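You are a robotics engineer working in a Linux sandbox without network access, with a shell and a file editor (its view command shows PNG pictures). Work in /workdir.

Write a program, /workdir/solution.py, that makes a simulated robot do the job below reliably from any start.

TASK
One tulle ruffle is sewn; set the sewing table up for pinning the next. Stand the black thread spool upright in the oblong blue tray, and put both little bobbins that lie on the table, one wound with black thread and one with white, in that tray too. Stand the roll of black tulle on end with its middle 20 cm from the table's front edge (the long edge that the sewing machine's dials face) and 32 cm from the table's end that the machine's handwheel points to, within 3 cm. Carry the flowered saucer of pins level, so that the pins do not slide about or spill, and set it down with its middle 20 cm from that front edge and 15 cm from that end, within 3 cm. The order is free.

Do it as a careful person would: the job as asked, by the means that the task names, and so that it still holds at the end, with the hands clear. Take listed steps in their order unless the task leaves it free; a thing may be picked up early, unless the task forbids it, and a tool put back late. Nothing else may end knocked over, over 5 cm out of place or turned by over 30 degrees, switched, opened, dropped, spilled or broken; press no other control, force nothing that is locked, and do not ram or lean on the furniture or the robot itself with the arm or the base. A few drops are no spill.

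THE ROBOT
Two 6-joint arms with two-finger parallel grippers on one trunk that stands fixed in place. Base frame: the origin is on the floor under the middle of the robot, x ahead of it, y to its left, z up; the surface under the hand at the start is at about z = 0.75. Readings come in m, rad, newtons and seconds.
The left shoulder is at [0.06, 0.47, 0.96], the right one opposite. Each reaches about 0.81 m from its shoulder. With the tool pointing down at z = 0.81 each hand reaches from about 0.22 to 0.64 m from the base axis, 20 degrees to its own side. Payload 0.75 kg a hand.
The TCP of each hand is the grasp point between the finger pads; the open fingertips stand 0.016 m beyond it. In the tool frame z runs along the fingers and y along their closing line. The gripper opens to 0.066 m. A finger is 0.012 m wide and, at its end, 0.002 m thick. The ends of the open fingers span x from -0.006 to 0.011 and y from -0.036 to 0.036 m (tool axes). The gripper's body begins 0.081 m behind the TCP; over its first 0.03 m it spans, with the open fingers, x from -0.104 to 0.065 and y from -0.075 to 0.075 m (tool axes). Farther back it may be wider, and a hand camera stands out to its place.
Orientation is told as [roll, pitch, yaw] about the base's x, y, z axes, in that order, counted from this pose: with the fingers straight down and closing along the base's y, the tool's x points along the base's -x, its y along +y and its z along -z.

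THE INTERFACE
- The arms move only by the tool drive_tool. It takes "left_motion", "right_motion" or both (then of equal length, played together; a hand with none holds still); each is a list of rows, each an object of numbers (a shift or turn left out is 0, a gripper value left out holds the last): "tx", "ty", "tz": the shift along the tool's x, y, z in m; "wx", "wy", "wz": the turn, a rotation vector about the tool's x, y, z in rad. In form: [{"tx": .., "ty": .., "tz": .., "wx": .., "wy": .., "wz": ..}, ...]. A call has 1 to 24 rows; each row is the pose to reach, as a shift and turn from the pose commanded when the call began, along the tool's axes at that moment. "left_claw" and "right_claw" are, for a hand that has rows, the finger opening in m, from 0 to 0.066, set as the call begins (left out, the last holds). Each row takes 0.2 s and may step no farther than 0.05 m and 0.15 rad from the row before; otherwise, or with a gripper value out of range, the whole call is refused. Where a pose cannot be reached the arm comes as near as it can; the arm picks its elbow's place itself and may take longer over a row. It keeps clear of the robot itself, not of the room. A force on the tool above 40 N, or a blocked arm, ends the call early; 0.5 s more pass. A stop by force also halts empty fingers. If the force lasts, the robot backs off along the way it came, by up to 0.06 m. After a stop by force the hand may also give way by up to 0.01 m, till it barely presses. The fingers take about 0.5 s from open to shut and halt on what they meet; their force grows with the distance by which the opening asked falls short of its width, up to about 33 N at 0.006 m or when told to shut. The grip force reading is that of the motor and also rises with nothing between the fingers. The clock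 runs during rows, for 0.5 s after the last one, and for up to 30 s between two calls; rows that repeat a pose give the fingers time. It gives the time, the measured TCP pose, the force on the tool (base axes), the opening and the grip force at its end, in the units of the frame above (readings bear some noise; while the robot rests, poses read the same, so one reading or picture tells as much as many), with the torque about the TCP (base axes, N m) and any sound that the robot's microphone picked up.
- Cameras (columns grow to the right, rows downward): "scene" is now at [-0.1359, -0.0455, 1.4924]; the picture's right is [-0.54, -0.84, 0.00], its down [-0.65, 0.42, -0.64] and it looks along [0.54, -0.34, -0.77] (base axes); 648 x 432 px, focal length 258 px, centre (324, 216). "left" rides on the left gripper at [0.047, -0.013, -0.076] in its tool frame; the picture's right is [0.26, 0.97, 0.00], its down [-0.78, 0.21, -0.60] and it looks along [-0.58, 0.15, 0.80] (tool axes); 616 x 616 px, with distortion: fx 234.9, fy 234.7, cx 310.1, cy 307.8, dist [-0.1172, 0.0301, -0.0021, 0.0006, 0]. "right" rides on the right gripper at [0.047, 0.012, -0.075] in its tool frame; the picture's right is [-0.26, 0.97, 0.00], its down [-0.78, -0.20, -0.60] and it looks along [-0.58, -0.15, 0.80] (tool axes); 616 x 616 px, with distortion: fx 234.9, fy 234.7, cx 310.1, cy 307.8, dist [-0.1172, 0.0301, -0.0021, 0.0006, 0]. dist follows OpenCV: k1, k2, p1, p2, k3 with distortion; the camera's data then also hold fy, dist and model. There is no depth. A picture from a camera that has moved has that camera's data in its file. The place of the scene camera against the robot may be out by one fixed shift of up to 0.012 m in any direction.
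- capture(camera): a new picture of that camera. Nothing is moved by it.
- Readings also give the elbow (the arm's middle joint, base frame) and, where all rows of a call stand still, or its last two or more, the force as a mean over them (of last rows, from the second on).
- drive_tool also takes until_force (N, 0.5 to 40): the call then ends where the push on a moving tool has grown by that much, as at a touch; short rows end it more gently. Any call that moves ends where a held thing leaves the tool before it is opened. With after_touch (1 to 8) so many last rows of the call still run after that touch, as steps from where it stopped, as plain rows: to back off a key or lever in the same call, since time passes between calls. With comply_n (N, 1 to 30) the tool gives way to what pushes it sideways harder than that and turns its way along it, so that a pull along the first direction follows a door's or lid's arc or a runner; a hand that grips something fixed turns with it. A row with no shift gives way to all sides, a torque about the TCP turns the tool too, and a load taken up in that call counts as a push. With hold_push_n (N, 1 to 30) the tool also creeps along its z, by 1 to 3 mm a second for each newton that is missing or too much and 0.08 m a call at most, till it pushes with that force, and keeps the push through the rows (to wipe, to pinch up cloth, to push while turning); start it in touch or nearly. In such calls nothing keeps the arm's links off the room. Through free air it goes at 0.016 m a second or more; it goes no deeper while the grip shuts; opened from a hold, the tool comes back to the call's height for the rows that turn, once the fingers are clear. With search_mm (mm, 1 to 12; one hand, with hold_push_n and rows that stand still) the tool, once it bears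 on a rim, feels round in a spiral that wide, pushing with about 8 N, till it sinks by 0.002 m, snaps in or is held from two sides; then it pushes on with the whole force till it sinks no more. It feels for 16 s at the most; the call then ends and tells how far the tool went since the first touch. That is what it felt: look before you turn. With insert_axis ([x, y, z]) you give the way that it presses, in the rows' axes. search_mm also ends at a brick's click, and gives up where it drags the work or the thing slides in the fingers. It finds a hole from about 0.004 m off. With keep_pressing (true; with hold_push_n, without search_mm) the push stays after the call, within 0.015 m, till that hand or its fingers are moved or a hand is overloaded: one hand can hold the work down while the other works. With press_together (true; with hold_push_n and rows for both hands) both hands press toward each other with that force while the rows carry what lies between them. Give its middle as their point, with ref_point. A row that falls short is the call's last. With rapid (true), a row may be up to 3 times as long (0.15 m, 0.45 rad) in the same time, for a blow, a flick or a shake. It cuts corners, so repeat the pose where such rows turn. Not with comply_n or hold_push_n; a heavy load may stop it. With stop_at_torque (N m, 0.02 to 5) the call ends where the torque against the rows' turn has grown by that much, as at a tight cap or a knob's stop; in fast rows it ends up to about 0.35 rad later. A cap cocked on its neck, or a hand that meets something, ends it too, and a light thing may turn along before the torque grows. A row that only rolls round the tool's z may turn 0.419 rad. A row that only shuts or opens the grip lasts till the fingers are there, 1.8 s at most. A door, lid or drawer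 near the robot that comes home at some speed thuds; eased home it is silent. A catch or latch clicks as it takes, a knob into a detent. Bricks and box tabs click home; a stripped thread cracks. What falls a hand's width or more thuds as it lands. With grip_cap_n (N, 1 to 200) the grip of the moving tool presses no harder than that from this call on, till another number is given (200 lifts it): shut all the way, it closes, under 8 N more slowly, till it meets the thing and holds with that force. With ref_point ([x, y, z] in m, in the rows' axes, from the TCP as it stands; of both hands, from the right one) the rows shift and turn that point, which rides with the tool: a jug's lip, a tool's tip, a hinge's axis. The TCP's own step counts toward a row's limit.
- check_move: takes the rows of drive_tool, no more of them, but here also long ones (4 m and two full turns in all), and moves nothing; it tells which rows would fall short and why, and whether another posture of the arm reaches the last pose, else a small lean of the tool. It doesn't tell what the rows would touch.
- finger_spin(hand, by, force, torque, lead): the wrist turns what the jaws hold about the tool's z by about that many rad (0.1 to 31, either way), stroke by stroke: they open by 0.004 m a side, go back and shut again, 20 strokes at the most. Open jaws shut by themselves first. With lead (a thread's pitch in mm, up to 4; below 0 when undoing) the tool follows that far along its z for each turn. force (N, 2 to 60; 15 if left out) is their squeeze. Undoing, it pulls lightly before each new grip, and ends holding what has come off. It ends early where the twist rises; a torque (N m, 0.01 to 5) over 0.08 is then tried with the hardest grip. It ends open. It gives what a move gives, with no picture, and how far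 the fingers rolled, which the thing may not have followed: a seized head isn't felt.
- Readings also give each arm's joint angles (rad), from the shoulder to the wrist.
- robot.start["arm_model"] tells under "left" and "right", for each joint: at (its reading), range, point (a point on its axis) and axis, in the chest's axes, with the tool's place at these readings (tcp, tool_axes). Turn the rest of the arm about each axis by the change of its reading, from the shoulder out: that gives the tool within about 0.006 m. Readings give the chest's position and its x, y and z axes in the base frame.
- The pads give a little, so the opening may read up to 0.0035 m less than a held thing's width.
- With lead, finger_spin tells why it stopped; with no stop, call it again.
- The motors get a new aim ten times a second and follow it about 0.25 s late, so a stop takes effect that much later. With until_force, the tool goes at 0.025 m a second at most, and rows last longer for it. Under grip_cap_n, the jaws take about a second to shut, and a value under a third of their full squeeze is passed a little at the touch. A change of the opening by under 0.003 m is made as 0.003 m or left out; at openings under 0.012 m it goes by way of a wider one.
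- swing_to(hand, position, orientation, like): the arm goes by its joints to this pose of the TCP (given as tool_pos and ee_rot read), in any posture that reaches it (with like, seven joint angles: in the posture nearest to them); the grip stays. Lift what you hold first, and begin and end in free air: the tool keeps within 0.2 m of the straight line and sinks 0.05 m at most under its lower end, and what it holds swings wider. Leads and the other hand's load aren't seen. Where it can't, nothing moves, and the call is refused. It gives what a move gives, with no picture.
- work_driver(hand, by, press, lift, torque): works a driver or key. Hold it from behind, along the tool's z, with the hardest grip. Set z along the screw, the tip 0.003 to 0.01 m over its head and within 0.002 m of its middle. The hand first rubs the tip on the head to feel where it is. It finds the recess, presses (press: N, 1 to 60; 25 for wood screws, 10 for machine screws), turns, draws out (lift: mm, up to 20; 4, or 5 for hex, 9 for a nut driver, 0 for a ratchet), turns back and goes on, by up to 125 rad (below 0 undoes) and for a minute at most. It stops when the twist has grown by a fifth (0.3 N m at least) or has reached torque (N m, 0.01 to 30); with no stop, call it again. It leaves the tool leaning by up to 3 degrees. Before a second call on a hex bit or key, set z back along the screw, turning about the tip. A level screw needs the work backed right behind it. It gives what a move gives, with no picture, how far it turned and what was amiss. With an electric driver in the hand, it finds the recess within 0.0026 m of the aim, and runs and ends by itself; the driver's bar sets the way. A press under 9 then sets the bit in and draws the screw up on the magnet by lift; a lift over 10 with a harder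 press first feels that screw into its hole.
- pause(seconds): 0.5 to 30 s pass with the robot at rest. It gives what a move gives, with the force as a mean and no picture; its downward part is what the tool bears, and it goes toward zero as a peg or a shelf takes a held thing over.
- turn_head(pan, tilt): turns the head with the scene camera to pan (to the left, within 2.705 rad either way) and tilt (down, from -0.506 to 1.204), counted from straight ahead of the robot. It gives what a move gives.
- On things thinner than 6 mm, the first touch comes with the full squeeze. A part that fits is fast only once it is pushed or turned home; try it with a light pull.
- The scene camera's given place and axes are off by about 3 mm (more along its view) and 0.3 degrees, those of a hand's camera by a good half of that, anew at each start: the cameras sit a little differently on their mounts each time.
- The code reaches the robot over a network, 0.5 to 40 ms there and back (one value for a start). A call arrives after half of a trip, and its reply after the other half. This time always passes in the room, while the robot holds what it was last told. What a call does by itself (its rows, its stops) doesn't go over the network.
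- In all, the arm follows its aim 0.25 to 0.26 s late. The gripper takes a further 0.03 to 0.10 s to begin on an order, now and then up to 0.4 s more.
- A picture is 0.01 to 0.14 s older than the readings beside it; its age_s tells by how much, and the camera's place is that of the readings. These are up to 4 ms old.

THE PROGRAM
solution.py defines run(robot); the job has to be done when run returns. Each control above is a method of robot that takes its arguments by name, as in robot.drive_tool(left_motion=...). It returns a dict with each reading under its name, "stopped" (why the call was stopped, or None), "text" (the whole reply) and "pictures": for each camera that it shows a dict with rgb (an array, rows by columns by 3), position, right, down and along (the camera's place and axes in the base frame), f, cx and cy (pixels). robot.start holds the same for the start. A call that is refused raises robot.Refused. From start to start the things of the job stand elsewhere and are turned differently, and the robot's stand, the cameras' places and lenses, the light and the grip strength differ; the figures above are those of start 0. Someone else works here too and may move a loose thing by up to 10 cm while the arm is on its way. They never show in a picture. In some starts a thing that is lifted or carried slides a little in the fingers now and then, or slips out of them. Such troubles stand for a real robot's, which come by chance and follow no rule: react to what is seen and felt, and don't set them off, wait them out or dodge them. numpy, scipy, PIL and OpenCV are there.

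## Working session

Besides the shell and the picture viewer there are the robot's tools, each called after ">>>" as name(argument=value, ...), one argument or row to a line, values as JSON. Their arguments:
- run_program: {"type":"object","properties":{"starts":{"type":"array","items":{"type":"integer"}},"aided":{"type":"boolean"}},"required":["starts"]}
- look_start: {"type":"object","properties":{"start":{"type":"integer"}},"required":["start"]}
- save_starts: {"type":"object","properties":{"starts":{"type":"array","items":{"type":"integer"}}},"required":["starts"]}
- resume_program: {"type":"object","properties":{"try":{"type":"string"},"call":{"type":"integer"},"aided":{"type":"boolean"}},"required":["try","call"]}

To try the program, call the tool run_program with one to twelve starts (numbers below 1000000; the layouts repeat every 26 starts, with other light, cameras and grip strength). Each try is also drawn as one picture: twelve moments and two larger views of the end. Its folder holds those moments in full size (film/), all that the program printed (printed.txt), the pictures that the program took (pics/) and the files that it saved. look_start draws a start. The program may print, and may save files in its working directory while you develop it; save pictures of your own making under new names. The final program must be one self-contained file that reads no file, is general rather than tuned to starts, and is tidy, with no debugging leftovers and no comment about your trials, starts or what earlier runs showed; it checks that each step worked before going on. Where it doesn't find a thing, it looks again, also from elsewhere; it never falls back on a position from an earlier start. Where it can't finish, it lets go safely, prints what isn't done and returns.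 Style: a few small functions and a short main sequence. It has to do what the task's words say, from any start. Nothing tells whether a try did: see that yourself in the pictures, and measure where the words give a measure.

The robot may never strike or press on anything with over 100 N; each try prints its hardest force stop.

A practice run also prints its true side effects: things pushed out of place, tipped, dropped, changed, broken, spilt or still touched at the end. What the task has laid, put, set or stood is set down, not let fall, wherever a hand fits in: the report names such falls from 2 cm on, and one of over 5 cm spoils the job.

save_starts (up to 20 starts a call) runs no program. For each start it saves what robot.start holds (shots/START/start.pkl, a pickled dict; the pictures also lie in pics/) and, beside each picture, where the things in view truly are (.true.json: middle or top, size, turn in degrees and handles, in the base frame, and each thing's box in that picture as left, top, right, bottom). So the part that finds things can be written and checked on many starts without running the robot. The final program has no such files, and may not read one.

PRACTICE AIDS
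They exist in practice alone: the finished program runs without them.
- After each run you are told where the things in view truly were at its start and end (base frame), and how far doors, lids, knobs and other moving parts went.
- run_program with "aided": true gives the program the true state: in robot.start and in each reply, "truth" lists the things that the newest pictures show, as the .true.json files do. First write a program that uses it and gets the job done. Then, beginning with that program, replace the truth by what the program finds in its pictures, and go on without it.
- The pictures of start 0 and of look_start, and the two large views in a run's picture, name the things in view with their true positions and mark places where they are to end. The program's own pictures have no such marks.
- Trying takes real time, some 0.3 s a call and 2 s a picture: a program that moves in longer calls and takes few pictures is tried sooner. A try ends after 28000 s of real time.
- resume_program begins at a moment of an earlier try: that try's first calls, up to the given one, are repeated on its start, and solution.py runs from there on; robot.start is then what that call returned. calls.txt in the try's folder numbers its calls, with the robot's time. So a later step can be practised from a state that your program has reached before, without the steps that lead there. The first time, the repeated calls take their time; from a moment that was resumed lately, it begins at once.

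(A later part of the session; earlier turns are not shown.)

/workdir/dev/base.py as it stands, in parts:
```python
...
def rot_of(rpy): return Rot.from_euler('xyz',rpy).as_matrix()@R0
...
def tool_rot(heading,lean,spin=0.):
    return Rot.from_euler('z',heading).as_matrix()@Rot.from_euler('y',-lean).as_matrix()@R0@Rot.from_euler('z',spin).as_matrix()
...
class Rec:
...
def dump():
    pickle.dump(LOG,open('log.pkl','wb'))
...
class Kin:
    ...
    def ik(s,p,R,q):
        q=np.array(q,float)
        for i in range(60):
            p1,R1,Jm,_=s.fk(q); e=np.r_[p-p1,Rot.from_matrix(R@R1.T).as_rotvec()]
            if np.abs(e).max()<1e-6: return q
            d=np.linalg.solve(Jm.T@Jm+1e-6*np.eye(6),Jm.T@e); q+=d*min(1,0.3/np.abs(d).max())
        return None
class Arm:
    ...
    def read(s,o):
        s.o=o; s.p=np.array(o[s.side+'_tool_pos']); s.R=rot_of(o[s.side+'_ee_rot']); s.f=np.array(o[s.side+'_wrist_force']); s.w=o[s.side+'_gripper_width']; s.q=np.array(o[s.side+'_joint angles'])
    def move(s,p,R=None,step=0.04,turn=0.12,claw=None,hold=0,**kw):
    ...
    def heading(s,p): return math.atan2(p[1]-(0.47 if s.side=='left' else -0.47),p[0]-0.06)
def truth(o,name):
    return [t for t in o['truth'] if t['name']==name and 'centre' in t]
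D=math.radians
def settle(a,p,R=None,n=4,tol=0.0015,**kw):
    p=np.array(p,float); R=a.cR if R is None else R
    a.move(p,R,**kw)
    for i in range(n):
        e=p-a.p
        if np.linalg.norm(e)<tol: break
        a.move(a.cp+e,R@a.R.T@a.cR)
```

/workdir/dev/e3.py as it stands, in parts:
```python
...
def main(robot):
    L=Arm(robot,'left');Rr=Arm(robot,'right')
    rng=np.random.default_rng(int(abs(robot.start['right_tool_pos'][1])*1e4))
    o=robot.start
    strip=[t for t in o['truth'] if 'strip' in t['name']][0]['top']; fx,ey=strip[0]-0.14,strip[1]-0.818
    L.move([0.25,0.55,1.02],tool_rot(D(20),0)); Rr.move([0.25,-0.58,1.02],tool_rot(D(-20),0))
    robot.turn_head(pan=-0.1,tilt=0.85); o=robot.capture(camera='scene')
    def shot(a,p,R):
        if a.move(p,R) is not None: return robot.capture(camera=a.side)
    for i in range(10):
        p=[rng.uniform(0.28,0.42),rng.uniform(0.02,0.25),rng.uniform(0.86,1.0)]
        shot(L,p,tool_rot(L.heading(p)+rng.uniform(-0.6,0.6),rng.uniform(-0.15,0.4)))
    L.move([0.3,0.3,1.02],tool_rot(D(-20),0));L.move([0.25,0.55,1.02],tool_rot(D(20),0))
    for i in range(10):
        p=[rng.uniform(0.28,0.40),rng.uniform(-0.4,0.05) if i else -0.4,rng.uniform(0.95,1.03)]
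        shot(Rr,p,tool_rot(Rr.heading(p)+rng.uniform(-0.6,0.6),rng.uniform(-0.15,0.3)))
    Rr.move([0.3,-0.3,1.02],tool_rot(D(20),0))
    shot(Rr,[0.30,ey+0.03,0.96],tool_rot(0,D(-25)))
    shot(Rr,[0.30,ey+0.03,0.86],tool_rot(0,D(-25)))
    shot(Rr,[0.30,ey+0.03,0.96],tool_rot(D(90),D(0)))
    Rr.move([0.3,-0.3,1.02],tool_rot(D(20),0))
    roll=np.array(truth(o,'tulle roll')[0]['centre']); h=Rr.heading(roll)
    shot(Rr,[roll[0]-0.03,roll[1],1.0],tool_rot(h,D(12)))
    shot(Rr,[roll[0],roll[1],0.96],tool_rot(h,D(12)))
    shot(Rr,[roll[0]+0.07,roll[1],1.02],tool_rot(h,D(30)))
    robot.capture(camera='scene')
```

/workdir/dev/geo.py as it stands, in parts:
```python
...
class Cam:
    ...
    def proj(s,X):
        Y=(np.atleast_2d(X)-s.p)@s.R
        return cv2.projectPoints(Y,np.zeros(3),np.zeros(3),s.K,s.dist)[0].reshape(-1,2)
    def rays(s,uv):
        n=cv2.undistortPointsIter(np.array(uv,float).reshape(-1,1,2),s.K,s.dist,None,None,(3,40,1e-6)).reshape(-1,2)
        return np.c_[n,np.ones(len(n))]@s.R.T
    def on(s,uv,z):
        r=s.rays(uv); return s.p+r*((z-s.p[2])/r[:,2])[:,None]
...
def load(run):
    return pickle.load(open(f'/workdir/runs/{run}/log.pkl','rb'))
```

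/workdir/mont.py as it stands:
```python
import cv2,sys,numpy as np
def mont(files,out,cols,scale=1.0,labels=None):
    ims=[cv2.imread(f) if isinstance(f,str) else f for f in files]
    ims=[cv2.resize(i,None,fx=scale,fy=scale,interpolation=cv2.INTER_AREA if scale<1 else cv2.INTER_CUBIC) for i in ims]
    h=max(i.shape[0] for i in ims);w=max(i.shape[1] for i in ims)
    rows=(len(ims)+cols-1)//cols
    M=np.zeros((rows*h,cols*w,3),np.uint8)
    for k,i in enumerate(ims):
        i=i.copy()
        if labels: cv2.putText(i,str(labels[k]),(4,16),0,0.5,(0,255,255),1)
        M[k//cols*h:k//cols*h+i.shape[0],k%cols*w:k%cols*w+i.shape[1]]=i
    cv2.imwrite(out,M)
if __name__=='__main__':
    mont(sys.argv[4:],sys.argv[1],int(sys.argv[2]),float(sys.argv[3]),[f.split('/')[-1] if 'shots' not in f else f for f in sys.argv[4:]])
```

View /workdir/v/a.png

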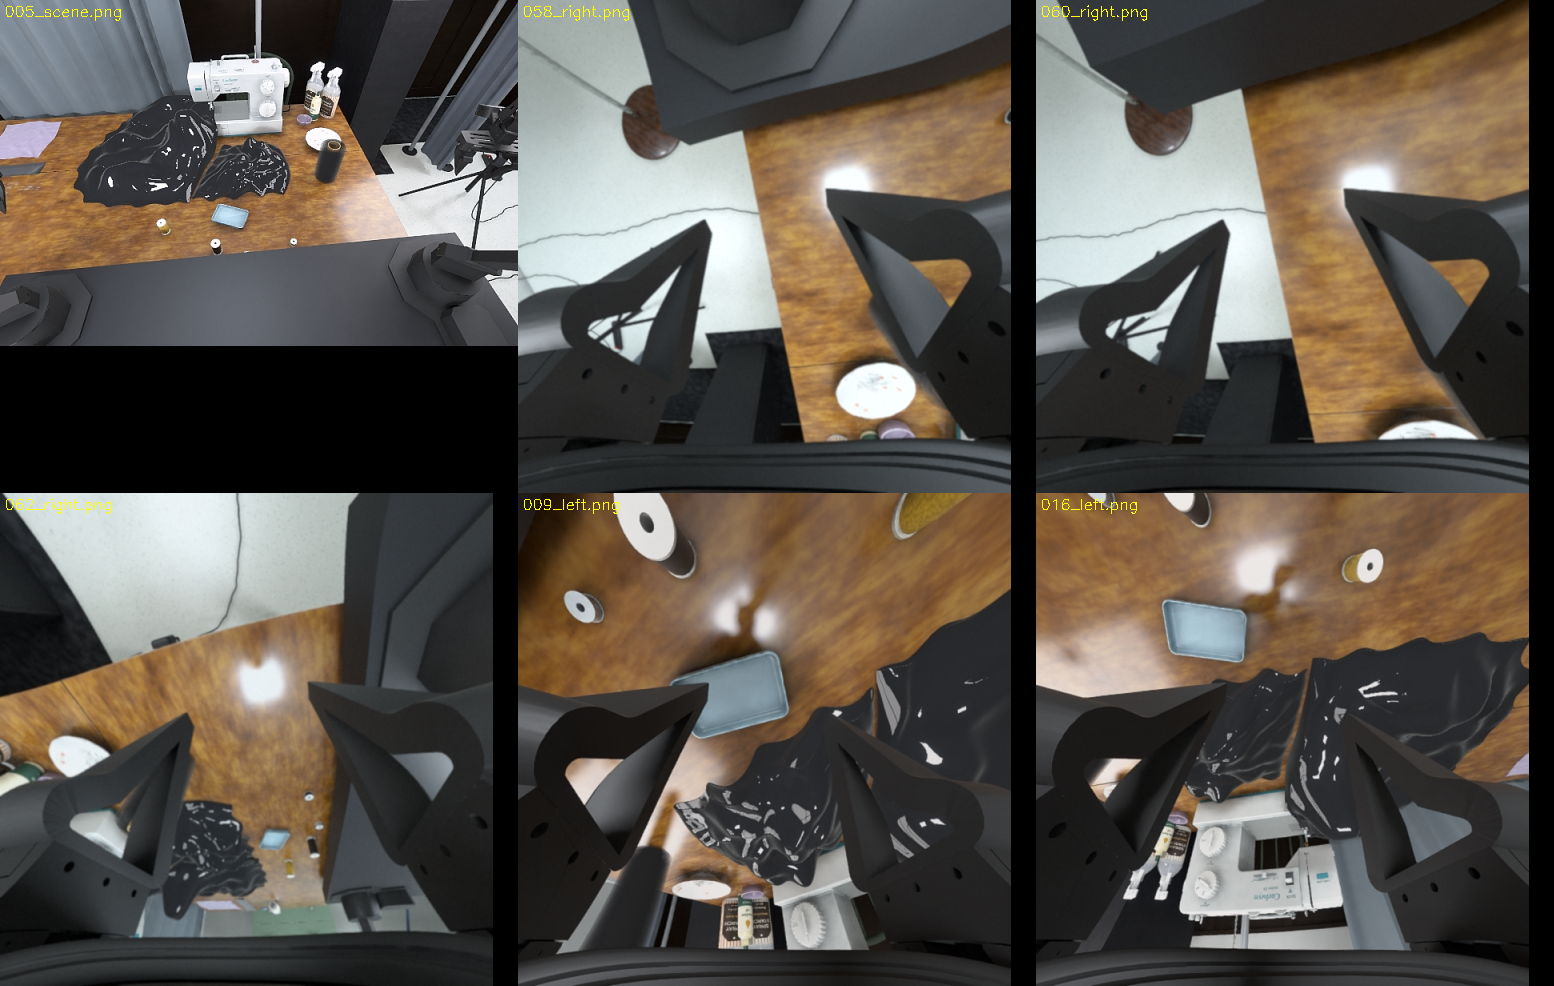

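```bash
cd /workdir; python3 - <<'E'
import sys; sys.path[:0]=['/workdir','/workdir/dev']
from geo import *
np.set_printoptions(precision=3,suppress=True)
def caps(run,cam): return [(Cam(o['pictures'][cam]),o) for n,k,o in load(run) if n=='capture' and k['camera']==cam]
c=caps('004_start0','scene')[0][0]
for z in (0.833,0.85): print(c.on([[1790-1296,866-616],[1355-1296,932-616]],z))
c=caps('006_start25','scene')[0][0]
print(c.on(np.array([[456,233],[6,276]])/0.8,0.833))
R=caps('006_start25','right')
for c,uv in ((R[10][0],np.array([[690-518,145],[664-518,124]])/.8),(R[11][0],np.array([[1158-1036,116],[1092-1036,72]])/.8)):
    r=c.rays(uv); print(c.p, c.p+r*((0.18-c.p[0])/r[:,0])[:,None])
c=caps('004_start0','right')[7][0]; r=c.rays([[144,113],[30,20]]); print(c.p, c.p+r*((0.18-c.p[0])/r[:,0])[:,None])
E
cat > dev/e4.py <<'E'
def run(robot):
    robot=Rec(robot)
    try: main(robot)
    finally: dump()
def main(robot):
    L=Arm(robot,'left');Rr=Arm(robot,'right')
    L.move([0.38,0.42,1.05],tool_rot(D(-10),0))
    robot.turn_head(pan=0.9,tilt=0.75); o=robot.capture(camera='scene')
    robot.turn_head(pan=0.0,tilt=0.85)
    # gripper shape
    L.move([0.40,0.10,1.02],tool_rot(D(-90),D(0)))
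    Rr.move([0.36,-0.3,1.0],tool_rot(D(60),D(50)))
    Rr.move([0.36,-0.2,0.93],tool_rot(D(90),D(90)))
    L.move([0.36,-0.02,1.0],tool_rot(D(-90),D(25)))
    Rr.move([0.36,0.0,0.89],tool_rot(D(90),D(90)))
    robot.capture(camera='left')
    Rr.move(Rr.cp,tool_rot(D(90),D(90),D(90)))
    robot.capture(camera='left')
    Rr.move(Rr.cp,claw=0.0,hold=3)
    robot.capture(camera='left')
    Rr.move(Rr.cp,tool_rot(D(90),D(90),D(180)))
    robot.capture(camera='left')
    Rr.move([0.36,-0.2,0.95],tool_rot(D(90),D(90),D(90)),claw=0.05)
    Rr.move([0.36,-0.3,1.0],tool_rot(D(60),D(50)))
    L.move([0.36,0.0,0.95],tool_rot(D(-50),D(30)))
    roll=np.array(truth(robot.start,'tulle roll')[0]['centre'])
    h=Rr.heading(roll); R=tool_rot(h,D(12))
    g=roll+R[:,1]*0.025; g[2]=0.90
    Rr.move(g+[-0.1,0,0.1],R)
    settle(Rr,g+[0,0,0.05],R)
    o=robot.capture(camera='right'); roll=np.array(truth(o,'tulle roll')[0]['centre']); print(roll)
    g=roll+R[:,1]*0.025; g[2]=0.90
    settle(Rr,g+[0,0,0.04],R)
    settle(Rr,g,R)
    robot.capture(camera='right')
    Rr.move(Rr.cp,claw=0.0,hold=5)
    def tr(o): print([(t['centre'],t['tilt']) for t in truth(o,'tulle roll')])
    tr(robot.capture(camera='right'))
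    Rr.move(Rr.cp+[0,0,0.05],step=0.01)
    tr(robot.capture(camera='right')); robot.capture(camera='left')
    goal=np.array([0.42,-0.25,0.93])+R[:,1]*0.025+[0.0,0.0,0]
    goal[1]+=0.1; goal[0]+=0.03
    Rr.move(goal+[0,0,0.02],step=0.015)
    tr(robot.capture(camera='right'))
    for i in range(4):
        Rr.move(Rr.cp+[0,0,-0.015],step=0.005); tr(robot.capture(camera='right'))
    Rr.move(Rr.cp,claw=0.05,hold=5)
    Rr.move(Rr.cp+[0,0,0.1],step=0.02)
    tr(robot.capture(camera='right'))
    Rr.move([0.5,-0.4,1.0],tool_rot(0,D(20)),claw=0.066)
    for p,hd,ln,sp in (([0.66,-0.39,0.83],0,20,0),([0.62,-0.39,0.84],0,40,0),([0.62,-0.39,0.825],0,45,0),([0.64,-0.39,0.82],0,45,0)):
        settle(Rr,p,tool_rot(D(hd),D(ln),D(sp)),n=2); robot.capture(camera='right')
E
cat dev/base.py dev/e4.py > solution.py
```

```text
[[ 0.189 -0.565  0.833]
 [ 0.174  0.609  0.833]]
[[ 0.181 -0.551  0.85 ]
 [ 0.166  0.593  0.85 ]]
[[ 0.17  -0.608  0.833]
 [ 0.172  0.615  0.833]]
[ 0.287 -0.472  1.053] [[ 0.18  -0.581  0.794]
 [ 0.18  -0.574  0.863]]
[ 0.292 -0.476  0.957] [[ 0.18  -0.589  0.786]
 [ 0.18  -0.587  0.841]]
[ 0.286 -0.486  0.941] [[ 0.18  -0.587  0.778]
 [ 0.18  -0.582  0.832]]
```

>>> run_program(
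  starts=[0],
  aided=true,
)

```text
start 0: the program ran to its end; ended at 76 s after 67 calls; force stops 0; side effects: none; picture: runs/007_start0/film.png
truly, at the start (base frame, m): thread spool middle [0.33, 0.141, 0.777], turned -8.0 degrees; bobbin tray top [0.439, -0.02, 0.752], turned 34.0 degrees; wound bobbin middle [0.418, -0.25, 0.756], turned -112.0 degrees; wound bobbin middle [0.253, -0.046, 0.756], turned -179.0 degrees; tulle roll middle [0.615, -0.394, 0.83], turned -14.0 degrees; sewing table front strip top [0.36, 0.248, 0.75], turned -90.0 degrees; flowered saucer middle [0.759, -0.386, 0.764], turned -89.0 degrees; bobbin tray middle [0.439, -0.02, 0.758], turned 34.0 degrees; thread spool middle [0.41, 0.198, 0.777], turned -90.0 degrees; gathered tulle ruffle middle [0.643, -0.08, 0.78], its own corners [[0.597, -0.168, 0.751], [0.604, 0.008, 0.786], [0.604, 0.018, 0.812], [0.596, -0.14, 0.816]], 44% lying open
truly, at the end (base frame, m): thread spool middle [0.33, 0.141, 0.777], turned -8.0 degrees; bobbin tray top [0.439, -0.02, 0.752], turned 34.0 degrees; wound bobbin middle [0.418, -0.25, 0.756], turned -112.0 degrees; wound bobbin middle [0.253, -0.046, 0.756], turned -179.0 degrees; tulle roll middle [0.459, -0.158, 0.83], turned -15.0 degrees; sewing table front strip top [0.36, 0.248, 0.75], turned -90.0 degrees; flowered saucer middle [0.759, -0.386, 0.764], turned -89.0 degrees; sewing pin middle [0.746, -0.394, 0.757], turned -132.0 degrees; sewing pin middle [0.765, -0.399, 0.757], turned -119.0 degrees; bobbin tray middle [0.439, -0.02, 0.758], turned 34.0 degrees; thread spool middle [0.41, 0.198, 0.777], turned -90.0 degrees; lilac dish middle [0.925, -0.368, 0.761], turned -90.0 degrees; machine oil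 bottle middle [0.951, -0.419, 0.818], turned -148.0 degrees; stitch pattern dial middle [0.872, -0.184, 0.873], turned to 0.0 degrees (shut 0.0, open 180.0); gathered tulle ruffle middle [0.643, -0.08, 0.78], its own corners [[0.597, -0.168, 0.751], [0.604, 0.008, 0.786], [0.604, 0.018, 0.812], [0.596, -0.14, 0.816]], 44% lying open; oil bottle cap middle [0.951, -0.419, 0.883], turned -148.0 degrees
truly, parts that move: stitch length dial turns from 0 (shut) to 180 (open) degrees: 60 at the start, 60 to 60 on the way, 60 at the end; stitch pattern dial turns from 0 (shut) to 180 (open) degrees: 0 at the start, 0 to 0 on the way, 0 at the end; bobbin winder slides from 0 (shut) to 8 (open) mm: 0 at the start, 0 to 0 on the way, 0 at the end; power switch turns from -14 (shut) to 14 (open) degrees: 14 at the start, 14 to 14 on the way, 14 at the end; winder shaft turns from 0 (shut) to 360 (open) degrees: -0 at the start, -0 to -0 on the way, -0 at the end; starch spray trigger turns from 0 (shut) to 22 (open) degrees: -0 at the start, -0 to -0 on the way, -0 at the end; handwheel turns from 0 (shut) to 360 (open) degrees: -0 at the start, -0 to -0 on the way, -0 at the end; speed slider slides from 22 (shut) to 44 (open) mm: 22 at the start, 22 to 22 on the way, 22 at the end
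 mm [ -1.6   0.1 -16.9] deg [-0.5  1.7  0.3] F [-9.6 -0.7 -7.6] w 0.0245 32.7 None
[([0.611, -0.399, 0.859], 1)]
right t 55.4 cmd [ 0.4466 -0.1252  0.95  ] err mm [ -0.1  -3.7 -10.4] deg [-1.2  0.7  0.1] F [-8.4 -9.5 -6.4] w 0.0242 33.1 None
[([0.452, -0.162, 0.874], 2)]
right t 56.8 cmd [ 0.4466 -0.1252  0.935 ] err mm [ 1.  -1.8 -0.7] deg [-0.6  0.   0.1] F [5.7 4.3 5. ] w 0.0242 33.3 None
[([0.454, -0.159, 0.868], 2)]
right t 58.1 cmd [ 0.4466 -0.1252  0.92  ] err mm [ 1.2 -1.3  2.8] deg [-0.4 -0.2  0.1] F [3.2 1.9 5.9] w 0.0242 33.0 None
[([0.455, -0.158, 0.857], 3)]
right t 59.5 cmd [ 0.4466 -0.1252  0.905 ] err mm [ 1.7 -1.1  3.2] deg [-0.3 -0.3  0.1] F [2.2 2.  6.1] w 0.0242 33.3 None
[([0.455, -0.158, 0.842], 3)]
right t 60.9 cmd [ 0.4466 -0.1252  0.89  ] err mm [ 1.9 -0.4  7. ] deg [-0.2 -0.4  0.2] F [ 3.2  5.2 14.9] w 0.0242 32.9 None
[([0.455, -0.157, 0.831], 3)]
right t 62.9 cmd [ 0.4466 -0.1252  0.89  ] err mm [2.2 2.8 7.8] deg [ 0.3 -1.   0.3] F [ 6.2  9.5 13.5] w 0.0499 0.1 None
right t 64.4 cmd [ 0.4466 -0.1252  0.99  ] err mm [ -0.6  -0.1 -22.8] deg [-2.   1.3  0. ] F [ 0.8  0.6 -9.1] w 0.0502 0.0 None
[([0.459, -0.158, 0.83], 0)]
right t 66.6 cmd [ 0.5 -0.4  1. ] err mm [  0.1   3.5 -12. ] deg [-0.4  1.6  0.3] F [17.4  3.8  2.3] w 0.066 0.0 None
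right t 68.3 cmd [ 0.66 -0.39  0.83] err mm [-1.3  2.2  1. ] deg [-0.   0.3  0.3] F [-21.4  -2.3  -0.3] w 0.066 0.1 None
right t 69.1 cmd [ 0.6613 -0.3922  0.829 ] err mm [0.6 3.6 1.6] deg [-0.1 -0.   0.4] F [5.3 1.5 5. ] w 0.066 0.1 None
right t 69.8 cmd [ 0.6594 -0.3936  0.8284] err mm [2.7 2.  1.5] deg [ 0.2 -0.2 -0.1] F [5.1 1.1 1.8] w 0.066 0.1 None
right t 71.0 cmd [ 0.62 -0.39  0.84] err mm [ -1.2  -3.3 -18.7] deg [-0.3  2.4 -0.4] F [16.   2.3 -8. ] w 0.066 0.1 None
right t 71.8 cmd [ 0.6212 -0.3867  0.8587] err mm [ -2.4  -2.6 -18. ] deg [-0.4  1.9 -0.5] F [17.   4.1 -6.7] w 0.066 0.0 None
right t 72.5 cmd [ 0.6224 -0.3874  0.858 ] err mm [ -4.4  -0.9 -17.6] deg [-0.5  1.6 -0.2] F [ 5.3  1.5 -6.3] w 0.066 0.1 None
right t 73.6 cmd [ 0.62  -0.39   0.825] err mm [ 2.8 -2.1  6.3] deg [ 0.3 -0.7 -0.8] F [0.2 0.5 3.5] w 0.066 0.0 None
right t 74.3 cmd [ 0.6172 -0.3879  0.8187] err mm [ 3.3 -2.3  6.8] deg [-0.2 -0.8 -0.6] F [1.1 0.8 2.4] w 0.066 0.0 None
right t 75.1 cmd [ 0.64 -0.39  0.82] err mm [-3.3  2.   0.6] deg [-0.4  0.4  0.7] F [-11.5  -2.7   8. ] w 0.066 0.0 None
right t 75.8 cmd [ 0.6433 -0.392   0.8194] err mm [-2.3  2.4  0.8] deg [0.1 0.2 0.4] F [-12.2  -3.    8.6] w 0.066 0.1 None
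```

```bash
cd /workdir; grep -c . runs/007_start0/printed.txt; grep -n "UNRE\|RESY" runs/007_start0/printed.txt; ls runs/007_start0/pics/*.png | xargs -n1 basename | tr '\n' ' '; f=($(ls runs/007_start0/pics/*_right.png)); g=($(ls runs/007_start0/pics/*_left.png)); s=($(ls runs/007_start0/pics/*_scene.png)); python3 mont.py v/a.png 3 1 ${s[1]} ${g[1]} ${g[2]} ${g[4]} ${f[3]} ${f[-2]}
```

```text
54
000_left.png 000_right.png 000_scene.png 003_scene.png 012_left.png 014_left.png 017_left.png 019_left.png 032_right.png 041_right.png 043_right.png 046_right.png 047_left.png 049_right.png 052_right.png 054_right.png 056_right.png 058_right.png 062_right.png 068_right.png 072_right.png 076_right.png 079_right.png 
```

View /workdir/v/a.png

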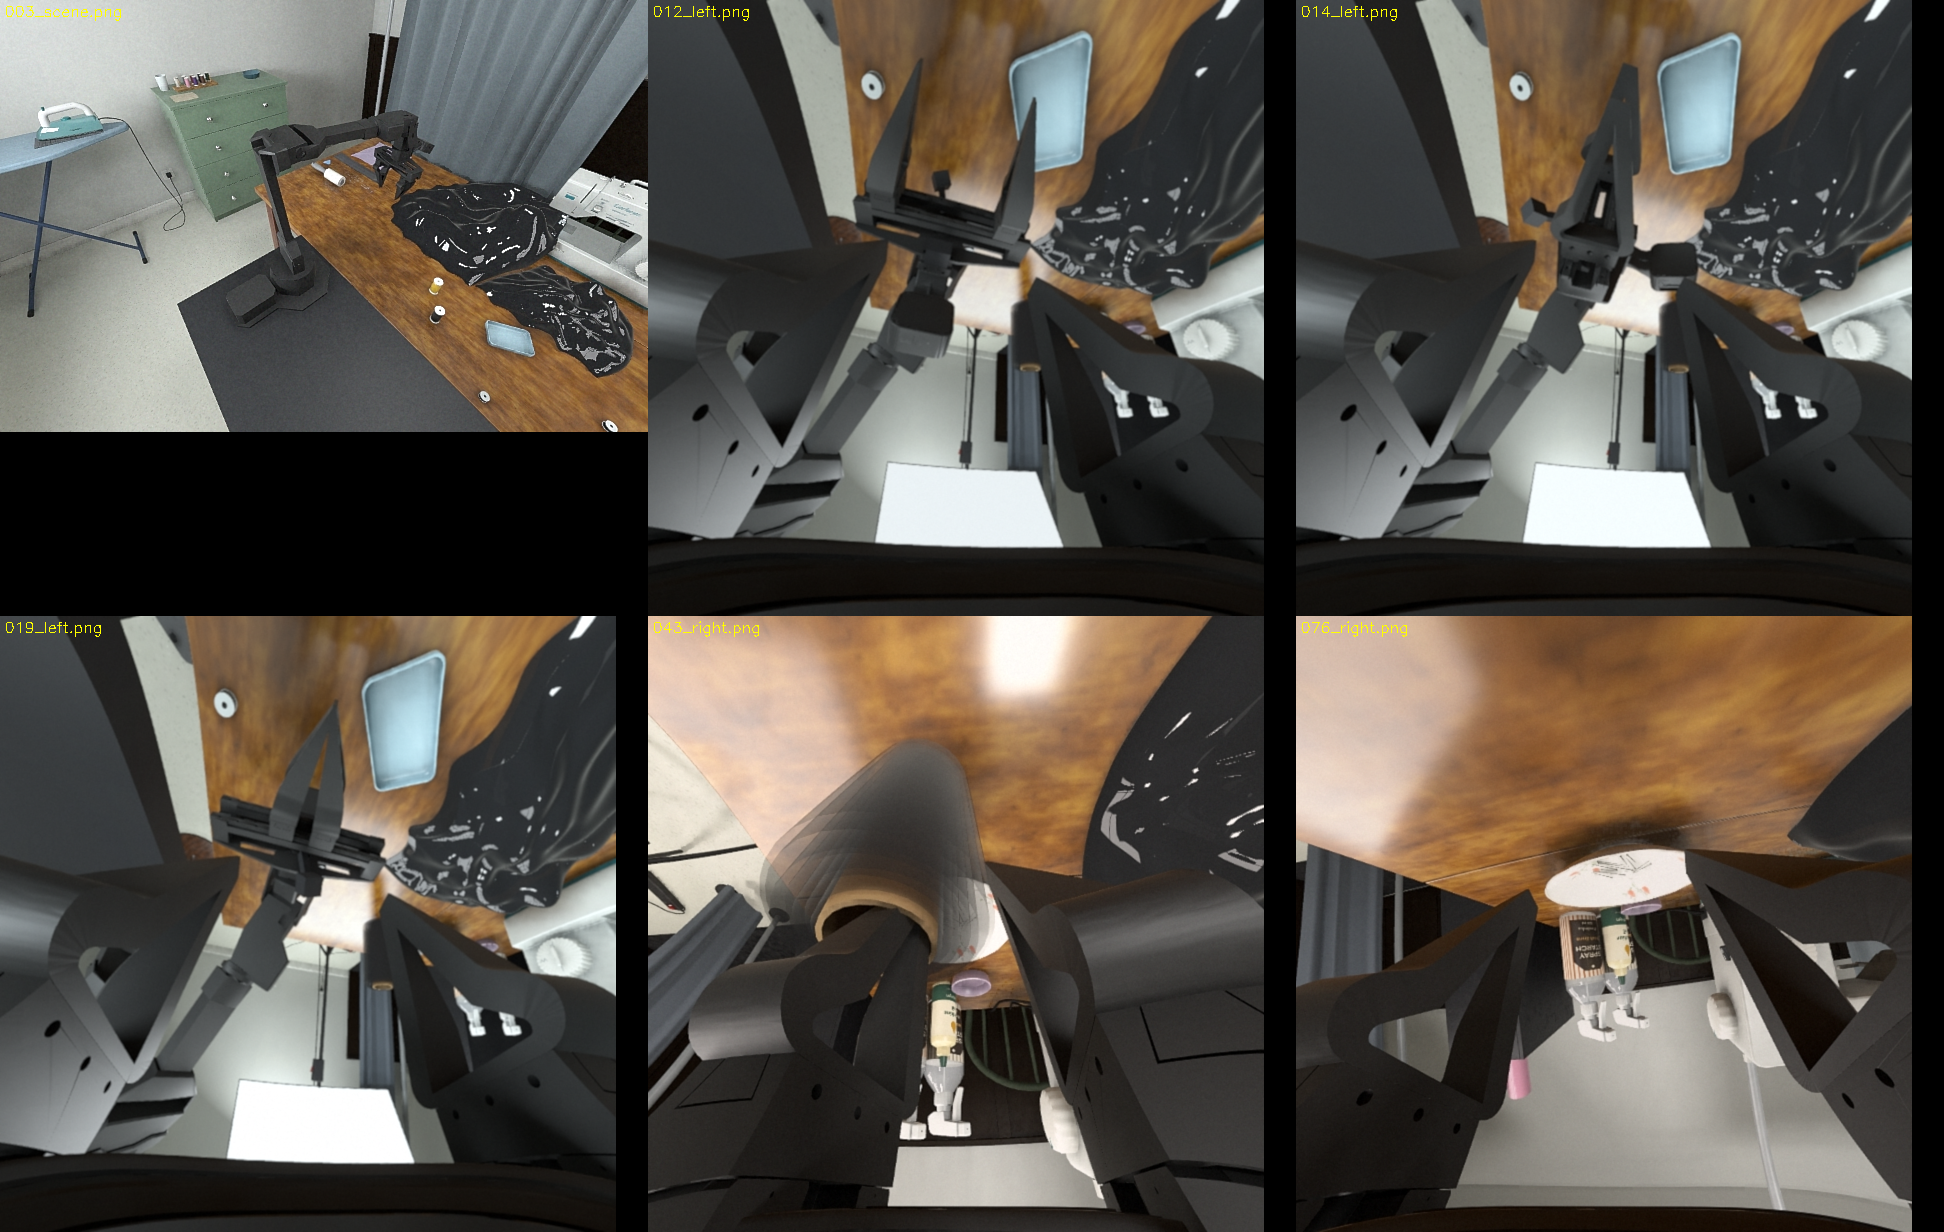

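```bash
cd /workdir; cat > dev/a4.py <<'E'
import sys; sys.path[:0]=['/workdir','/workdir/dev']
from geo import *; from base import rot_of; from mont import mont
L=load('007_start0')
caps=[o for n,k,o in L if n=='capture' and k['camera']=='left']
ims=[]
for o,ax in ((caps[0],1),(caps[1],0)):
    c=Cam(o['pictures']['left']); R=rot_of(o['right_ee_rot']); p=np.array(o['right_tool_pos'])
    u,v=np.meshgrid(np.arange(-0.12,0.12,0.0004),np.arange(0.03,-0.24,-0.0004))
    X=p+u[...,None]*R[:,ax]+v[...,None]*R[:,2]
    uv=c.proj(X.reshape(-1,3)).reshape(*u.shape,2).astype(np.float32)
    im=cv2.remap(c.rgb,uv,None,cv2.INTER_CUBIC)[...,::-1]; im=((im/255.)**0.6*255).astype(np.uint8).copy()
    for a in np.arange(-0.12,0.121,0.02):
        x=int((a+0.12)/0.0004); cv2.line(im,(x,0),(x,700),(0,255,0) if abs(a)>1e-6 else (0,0,255),1); cv2.putText(im,f'{a*1e3:.0f}',(x,12),0,0.4,(0,255,255))
    for a in np.arange(0.02,-0.241,-0.02):
        y=int((0.03-a)/0.0004); cv2.line(im,(0,y),(700,y),(0,255,0) if abs(a)>1e-6 else (0,0,255),1); cv2.putText(im,f'{a*1e3:.0f}',(0,y),0,0.4,(0,255,255))
    ims.append(im)
o=[o for n,k,o in L if n=='capture' and k['camera']=='right'][-1]
c=Cam(o['pictures']['right']); print(c.p)
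u,v=np.meshgrid(np.arange(-0.09,0.09,0.0003),np.arange(0.07,-0.04,-0.0003))
X=np.array([0.759,-0.386,0.75])+u[...,None]*np.array([0,-1,0])+v[...,None]*np.array([0,0,1])
uv=c.proj(X.reshape(-1,3)).reshape(*u.shape,2).astype(np.float32)
a=cv2.remap(c.rgb,uv,None,cv2.INTER_CUBIC)[...,::-1]
c=Cam([o for n,k,o in load('004_start0') if n=='capture' and k['camera']=='right'][5]['pictures']['right']); print(c.p)
uv=c.proj(X.reshape(-1,3)).reshape(*u.shape,2).astype(np.float32)
b=cv2.remap(c.rgb,uv,None,cv2.INTER_CUBIC)[...,::-1]
ims.append(np.vstack([a,b]))
mont(ims,'v/a.png',3,1)
E
python3 dev/a4.py
```

```text
Traceback (most recent call last):
  File "/workdir/dev/a4.py", line 7, in <module>
    c=Cam(o['pictures']['left']); R=rot_of(o['right_ee_rot']); p=np.array(o['right_tool_pos'])
                                           ~^^^^^^^^^^^^^^^^
KeyError: 'right_ee_rot'
```

View /workdir/v/a.png

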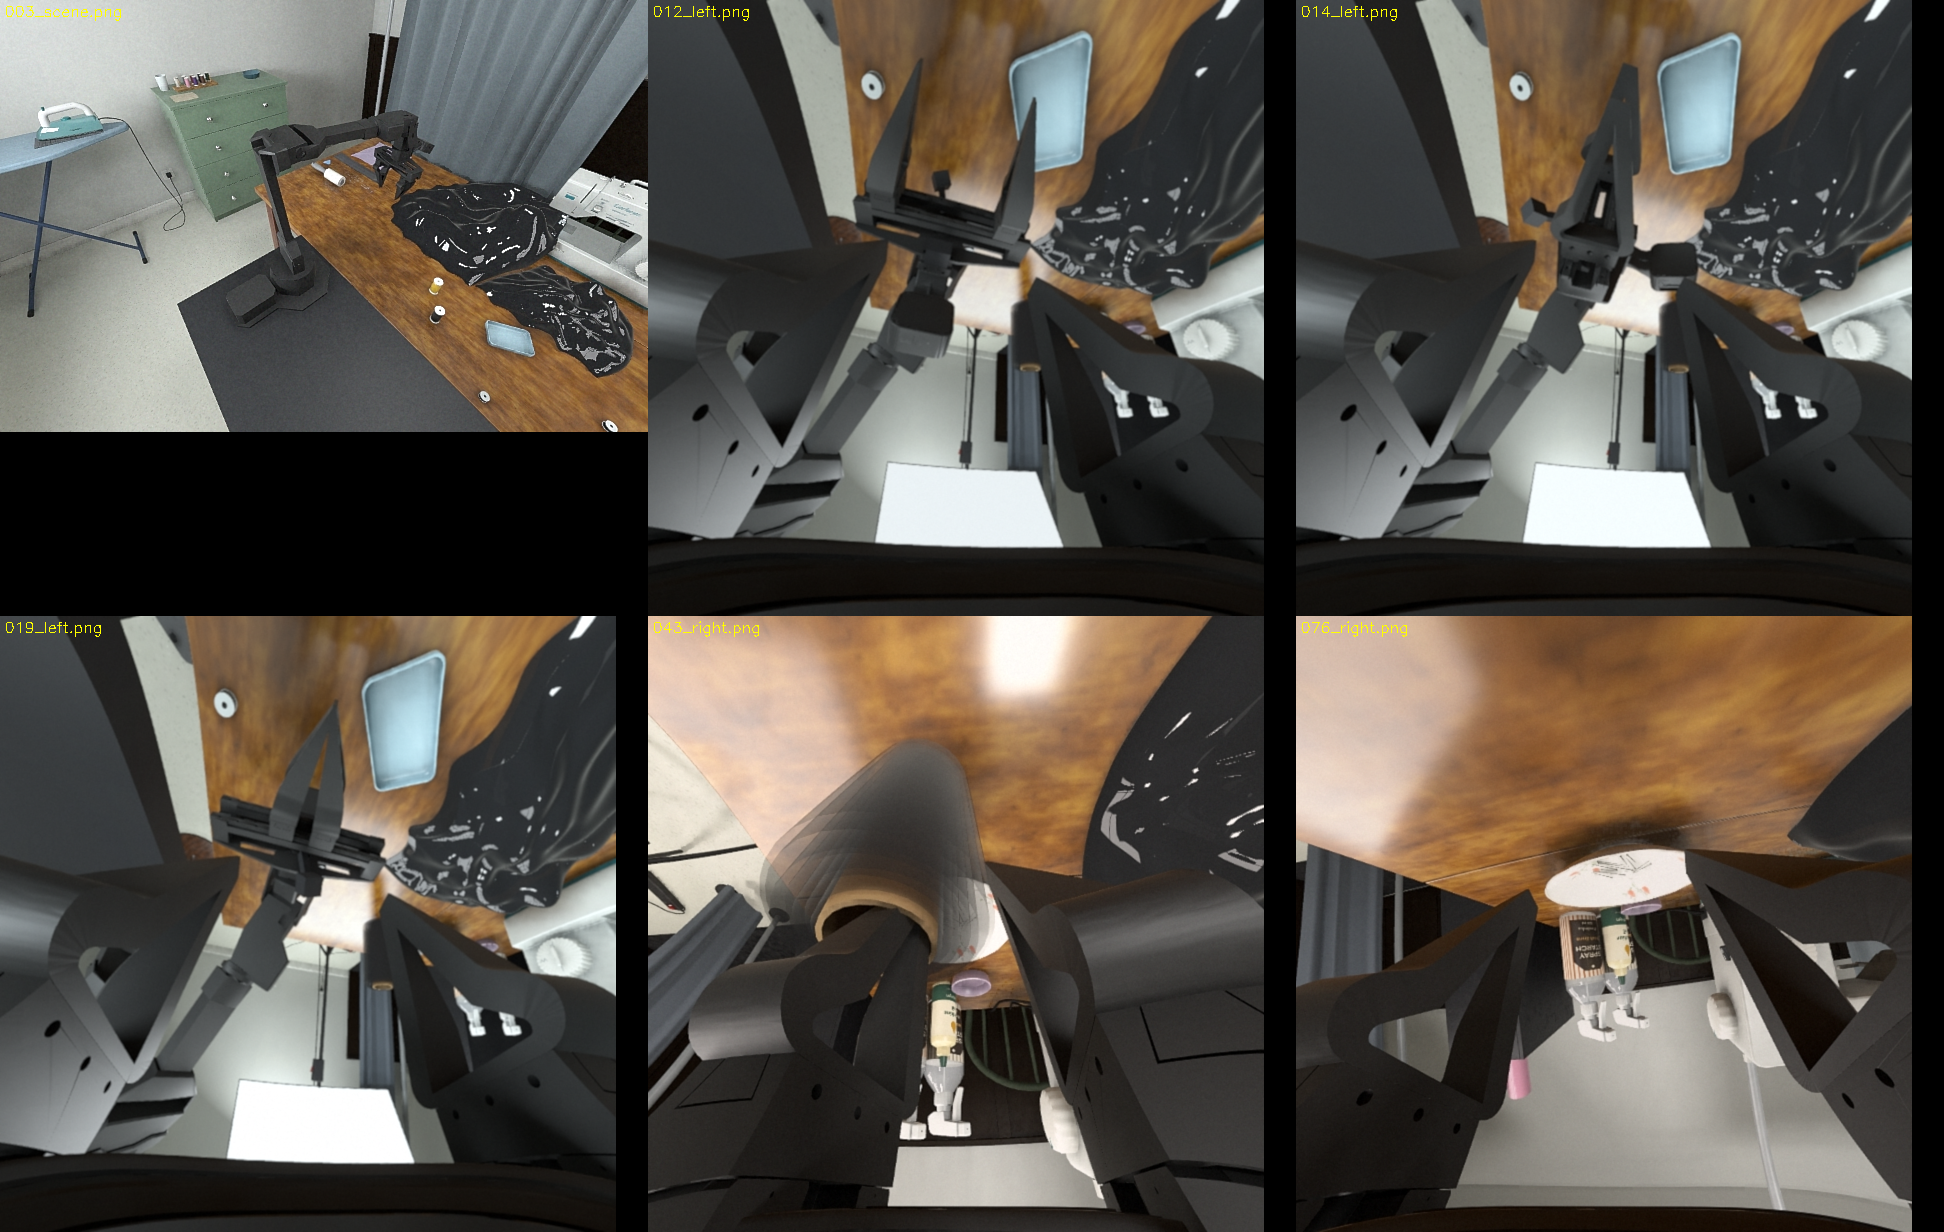

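```bash
cd /workdir; python3 - <<'E'
s=open('dev/geo.py').read()
s=s.replace("    return pickle.load(open(f'/workdir/runs/{run}/log.pkl','rb'))","""    L=pickle.load(open(f'/workdir/runs/{run}/log.pkl','rb')); last=None
    for n,k,o in L:
        if 'clock' in o: last=o
        else:
            for a,b in last.items(): o.setdefault(a,b)
    return L""")
open('dev/geo.py','w').write(s)
E
rm v/a.png; python3 dev/a4.py
```

```text
[ 0.5553 -0.3766  0.8402]
[ 0.3957 -0.2181  0.8809]
```

View /workdir/v/a.png

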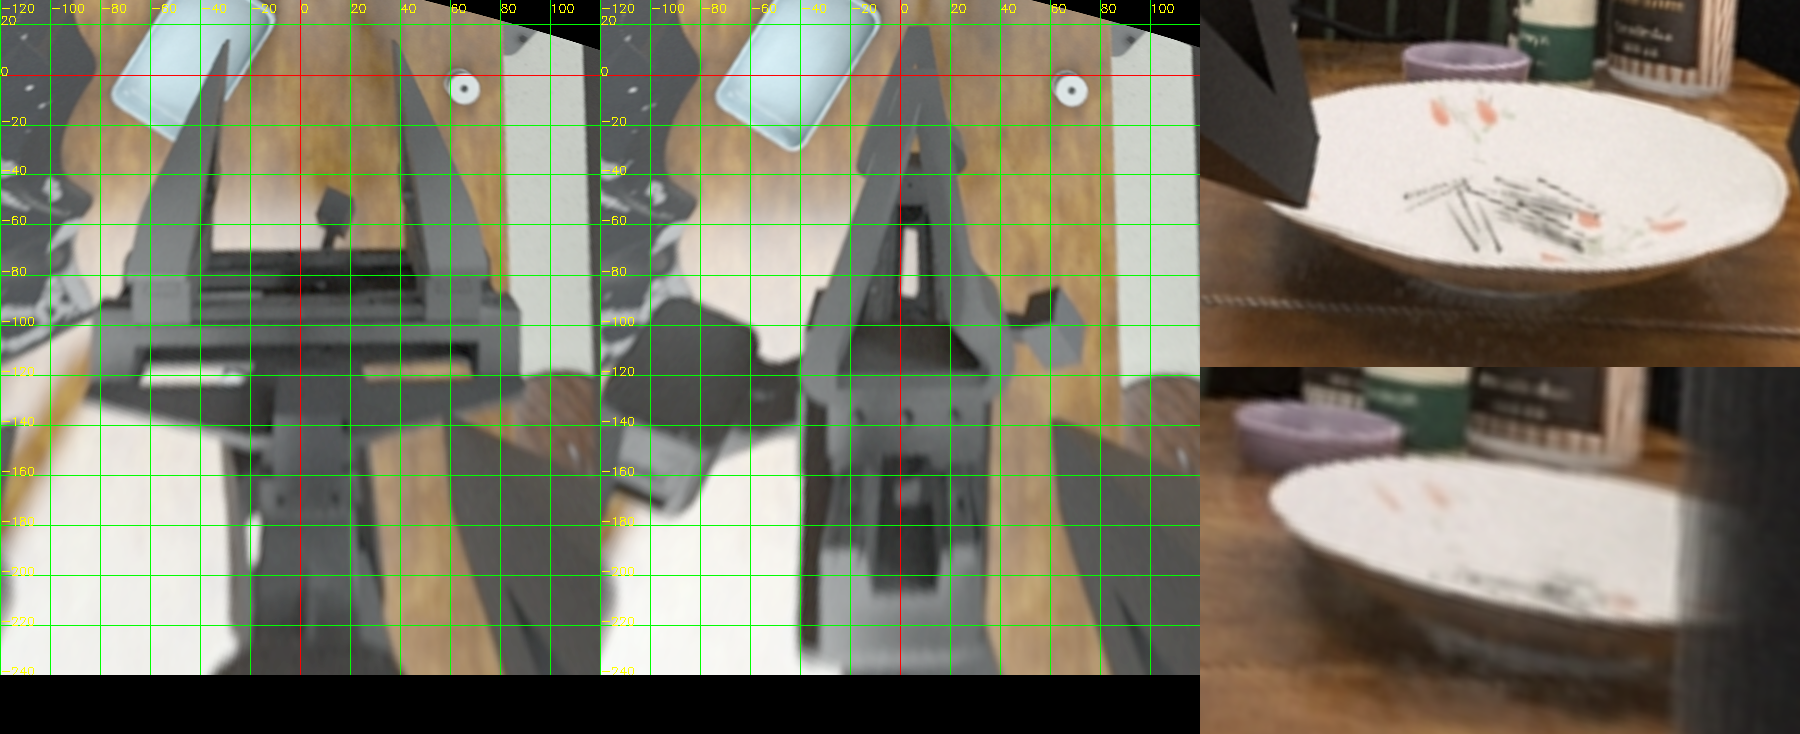

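```bash
cd /workdir; sed -n 48,56p runs/007_start0/calls.txt; cat > dev/a5.py <<'E'
import sys; sys.path[:0]=['/workdir','/workdir/dev']
from base import *
np.set_printoptions(precision=0,suppress=True,linewidth=160)
st=pickle.load(open('shots/0/start.pkl','rb')); K=Kin(st,'right')
for c in ([0.759,-0.386],[0.664,-0.264],[0.731,-0.228],[0.42,-0.42],[0.32,-0.37],[0.32,-0.27],[0.37,-0.27]):
  for hd in (0,30,45,60,90,110):
    out=f'{c} {hd:3d} '
    for sp in (90,-90):
        u=np.array([np.cos(D(hd)),np.sin(D(hd))]); p=np.r_[c-u*0.07,0.775]; R=tool_rot(D(hd),D(52),D(sp))
        q=K.ik(p,R,[0,0.5,1.5,0.8,0.7,0])
        if q is not None: q=(q+np.pi)%(2*np.pi)-np.pi
        out+=str(None if q is None else np.degrees(q))
    print(out, (p-R[:,2]*0.2)*1e3)
E
python3 dev/a5.py
```

```text
48 60.9 s drive_tool
49 60.9 s capture
50 62.9 s drive_tool
51 64.4 s drive_tool
52 64.4 s capture
53 66.6 s drive_tool
54 68.3 s drive_tool
55 69.1 s drive_tool
56 69.8 s drive_tool
[0.759, -0.386]   0 [  10.   49.   85. -129.   10. -134.][  10.   49.   86. -129.   10.   45.] [ 531. -386.  898.]
[0.759, -0.386]  30 [ -3.  53.  78.  85.  26. -16.][ -3.  53.  78.  85.  26. 164.] [ 562. -500.  898.]
[0.759, -0.386]  45 [-8. 60. 62. 67. 43. -9.][ -8.  60.  62.  67.  43. 171.] [ 598. -547.  898.]
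[0.759, -0.386]  60 [-11.  76.  28.  54.  66.  -0.][-11.  76.  28.  54.  66. 180.] [ 645. -583.  898.]
[0.759, -0.386]  90 NoneNone [ 759. -614.  898.]
[0.759, -0.386] 110 NoneNone [ 837. -600.  898.]
[0.664, -0.264]   0 [  29.   43.  100. -116.   25. -133.][  29.   43.  100. -116.   25.   46.] [ 436. -264.  898.]
[0.664, -0.264]  30 [ 13.  42. 103. 138.  21. -61.][ 13.  42. 103. 138.  20. 119.] [ 467. -378.  898.]
[0.664, -0.264]  45 [  6.  45.  95.  99.  30. -37.][  6.  45.  95.  99.  30. 143.] [ 503. -425.  898.]
[0.664, -0.264]  60 [  1.  51.  82.  75.  44. -26.][  1.  51.  82.  76.  44. 154.] [ 550. -461.  898.]
[0.664, -0.264]  90 NoneNone [ 664. -492.  898.]
[0.664, -0.264] 110 NoneNone [ 742. -478.  898.]
[0.731, -0.228]   0 [ 29.  53.  77.  94. -22.  15.][ 29.  53.  77. -86.  22.  15.] [ 503. -228.  898.]
[0.731, -0.228]  30 [ 15.  51.  82. 108.  12. -27.][ 15.  51.  82. 108.  12. 152.] [ 534. -342.  898.]
[0.731, -0.228]  45 [  9.  55.  73.  79.  28. -11.][  9.  55.  73.  79.  28. 169.] [ 570. -389.  898.]
[0.731, -0.228]  60 [ 5. 64. 55. 63. 47. -5.][  5.  64.  55.  63.  47. 175.] [ 617. -425.  898.]
[0.731, -0.228]  90 NoneNone [ 731. -456.  898.]
[0.731, -0.228] 110 NoneNone [ 809. -442.  898.]
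[0.42, -0.42]   0 [  21.   29.  162. -162.   62.  -86.][ 21.  29. 162.  18. -62. -86.] [ 192. -420.  898.]
[0.42, -0.42]  30 [-21.  28. 156. 131.  54. -93.][-21.  28. 156. 131.  54.  87.] [ 223. -534.  898.]
[0.42, -0.42]  45 [-29.  28. 145. 101.  51. -82.][-29.  28. 145. 101.  51.  98.] [ 259. -581.  898.]
[0.42, -0.42]  60 [-31.  31. 133.  77.  54. -70.][-31.  31. 133.  77.  54. 110.] [ 306. -617.  898.]
[0.42, -0.42]  90 [-26.  40. 107.  48.  71. -59.][-26.  40. 107.  49.  71. 121.] [ 420. -648.  898.]
[0.42, -0.42] 110 [-20.  48.  89.  37.  84. -59.][-21.  48.  89.  37.  84. 121.] [ 498. -634.  898.]
[0.32, -0.37]   0 [  72.   33.  168. -121.   61.  -67.][ 72.  34. 168.  59. -61. -67.] [  92. -370.  898.]
[0.32, -0.37]  30 [ -12.   45.  174.  148.   84. -115.][-12.  45. 174. 148.  84.  65.] [ 123. -484.  898.]
[0.32, -0.37]  45 [ -32.   32.  166.  115.   58. -111.][-32.  32. 166. 115.  58.  69.] [ 159. -531.  898.]
[0.32, -0.37]  60 [-34.  28. 155.  89.  52. -94.][-34.  28. 155.  89.  52.  86.] [ 206. -567.  898.]
[0.32, -0.37]  90 [-26.  31. 133.  54.  60. -73.][-26.  31. 133.  55.  60. 107.] [ 320. -598.  898.]
[0.32, -0.37] 110 [-19.  36. 118.  41.  70. -69.][-19.  36. 118.  41.  70. 111.] [ 398. -584.  898.]
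[0.32, -0.27]   0 [ 81.  28. 150. -98.  52. -93.][ 81.  28. 150. -98.  52.  87.] [  92. -270.  898.]
[0.32, -0.27]  30 [  54.   33.  168. -160.   71.  -81.][  54.   33.  168. -160.   71.   99.] [ 123. -384.  898.]
[0.32, -0.27]  45 [ 22.  33. 168. 161.  72. -99.][ 22.  33. 168. 161.  72.  81.] [ 159. -431.  898.]
[0.32, -0.27]  60 [   1.   29.  161.  127.   57. -100.][  1.  29. 161. 127.  57.  80.] [ 206. -467.  898.]
[0.32, -0.27]  90 [ -6.  30. 139.  75.  54. -75.][ -6.  30. 139.  75.  54. 105.] [ 320. -498.  898.]
[0.32, -0.27] 110 [ -2.  34. 122.  55.  64. -66.][ -2.  34. 122.  55.  63. 114.] [ 398. -484.  898.]
[0.37, -0.27]   0 [  68.   28.  148. -109.   50.  -95.][  68.   28.  148. -109.   50.   85.] [ 142. -270.  898.]
[0.37, -0.27]  30 [  37.   29.  162. -174.   63.  -88.][  37.   29.  162. -173.   63.   91.] [ 173. -384.  898.]
[0.37, -0.27]  45 [ 15.  28. 159. 152.  59. -95.][ 15.  28. 159. 152.  59.  85.] [ 209. -431.  898.]
[0.37, -0.27]  60 [  1.  28. 152. 120.  52. -89.][  1.  28. 152. 120.  52.  91.] [ 256. -467.  898.]
[0.37, -0.27]  90 [ -5.  32. 128.  71.  56. -66.][ -5.  32. 128.  71.  56. 113.] [ 370. -498.  898.]
[0.37, -0.27] 110 [ -2.  39. 110.  52.  68. -59.][ -2.  39. 110.  52.  68. 121.] [ 448. -484.  898.]
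```

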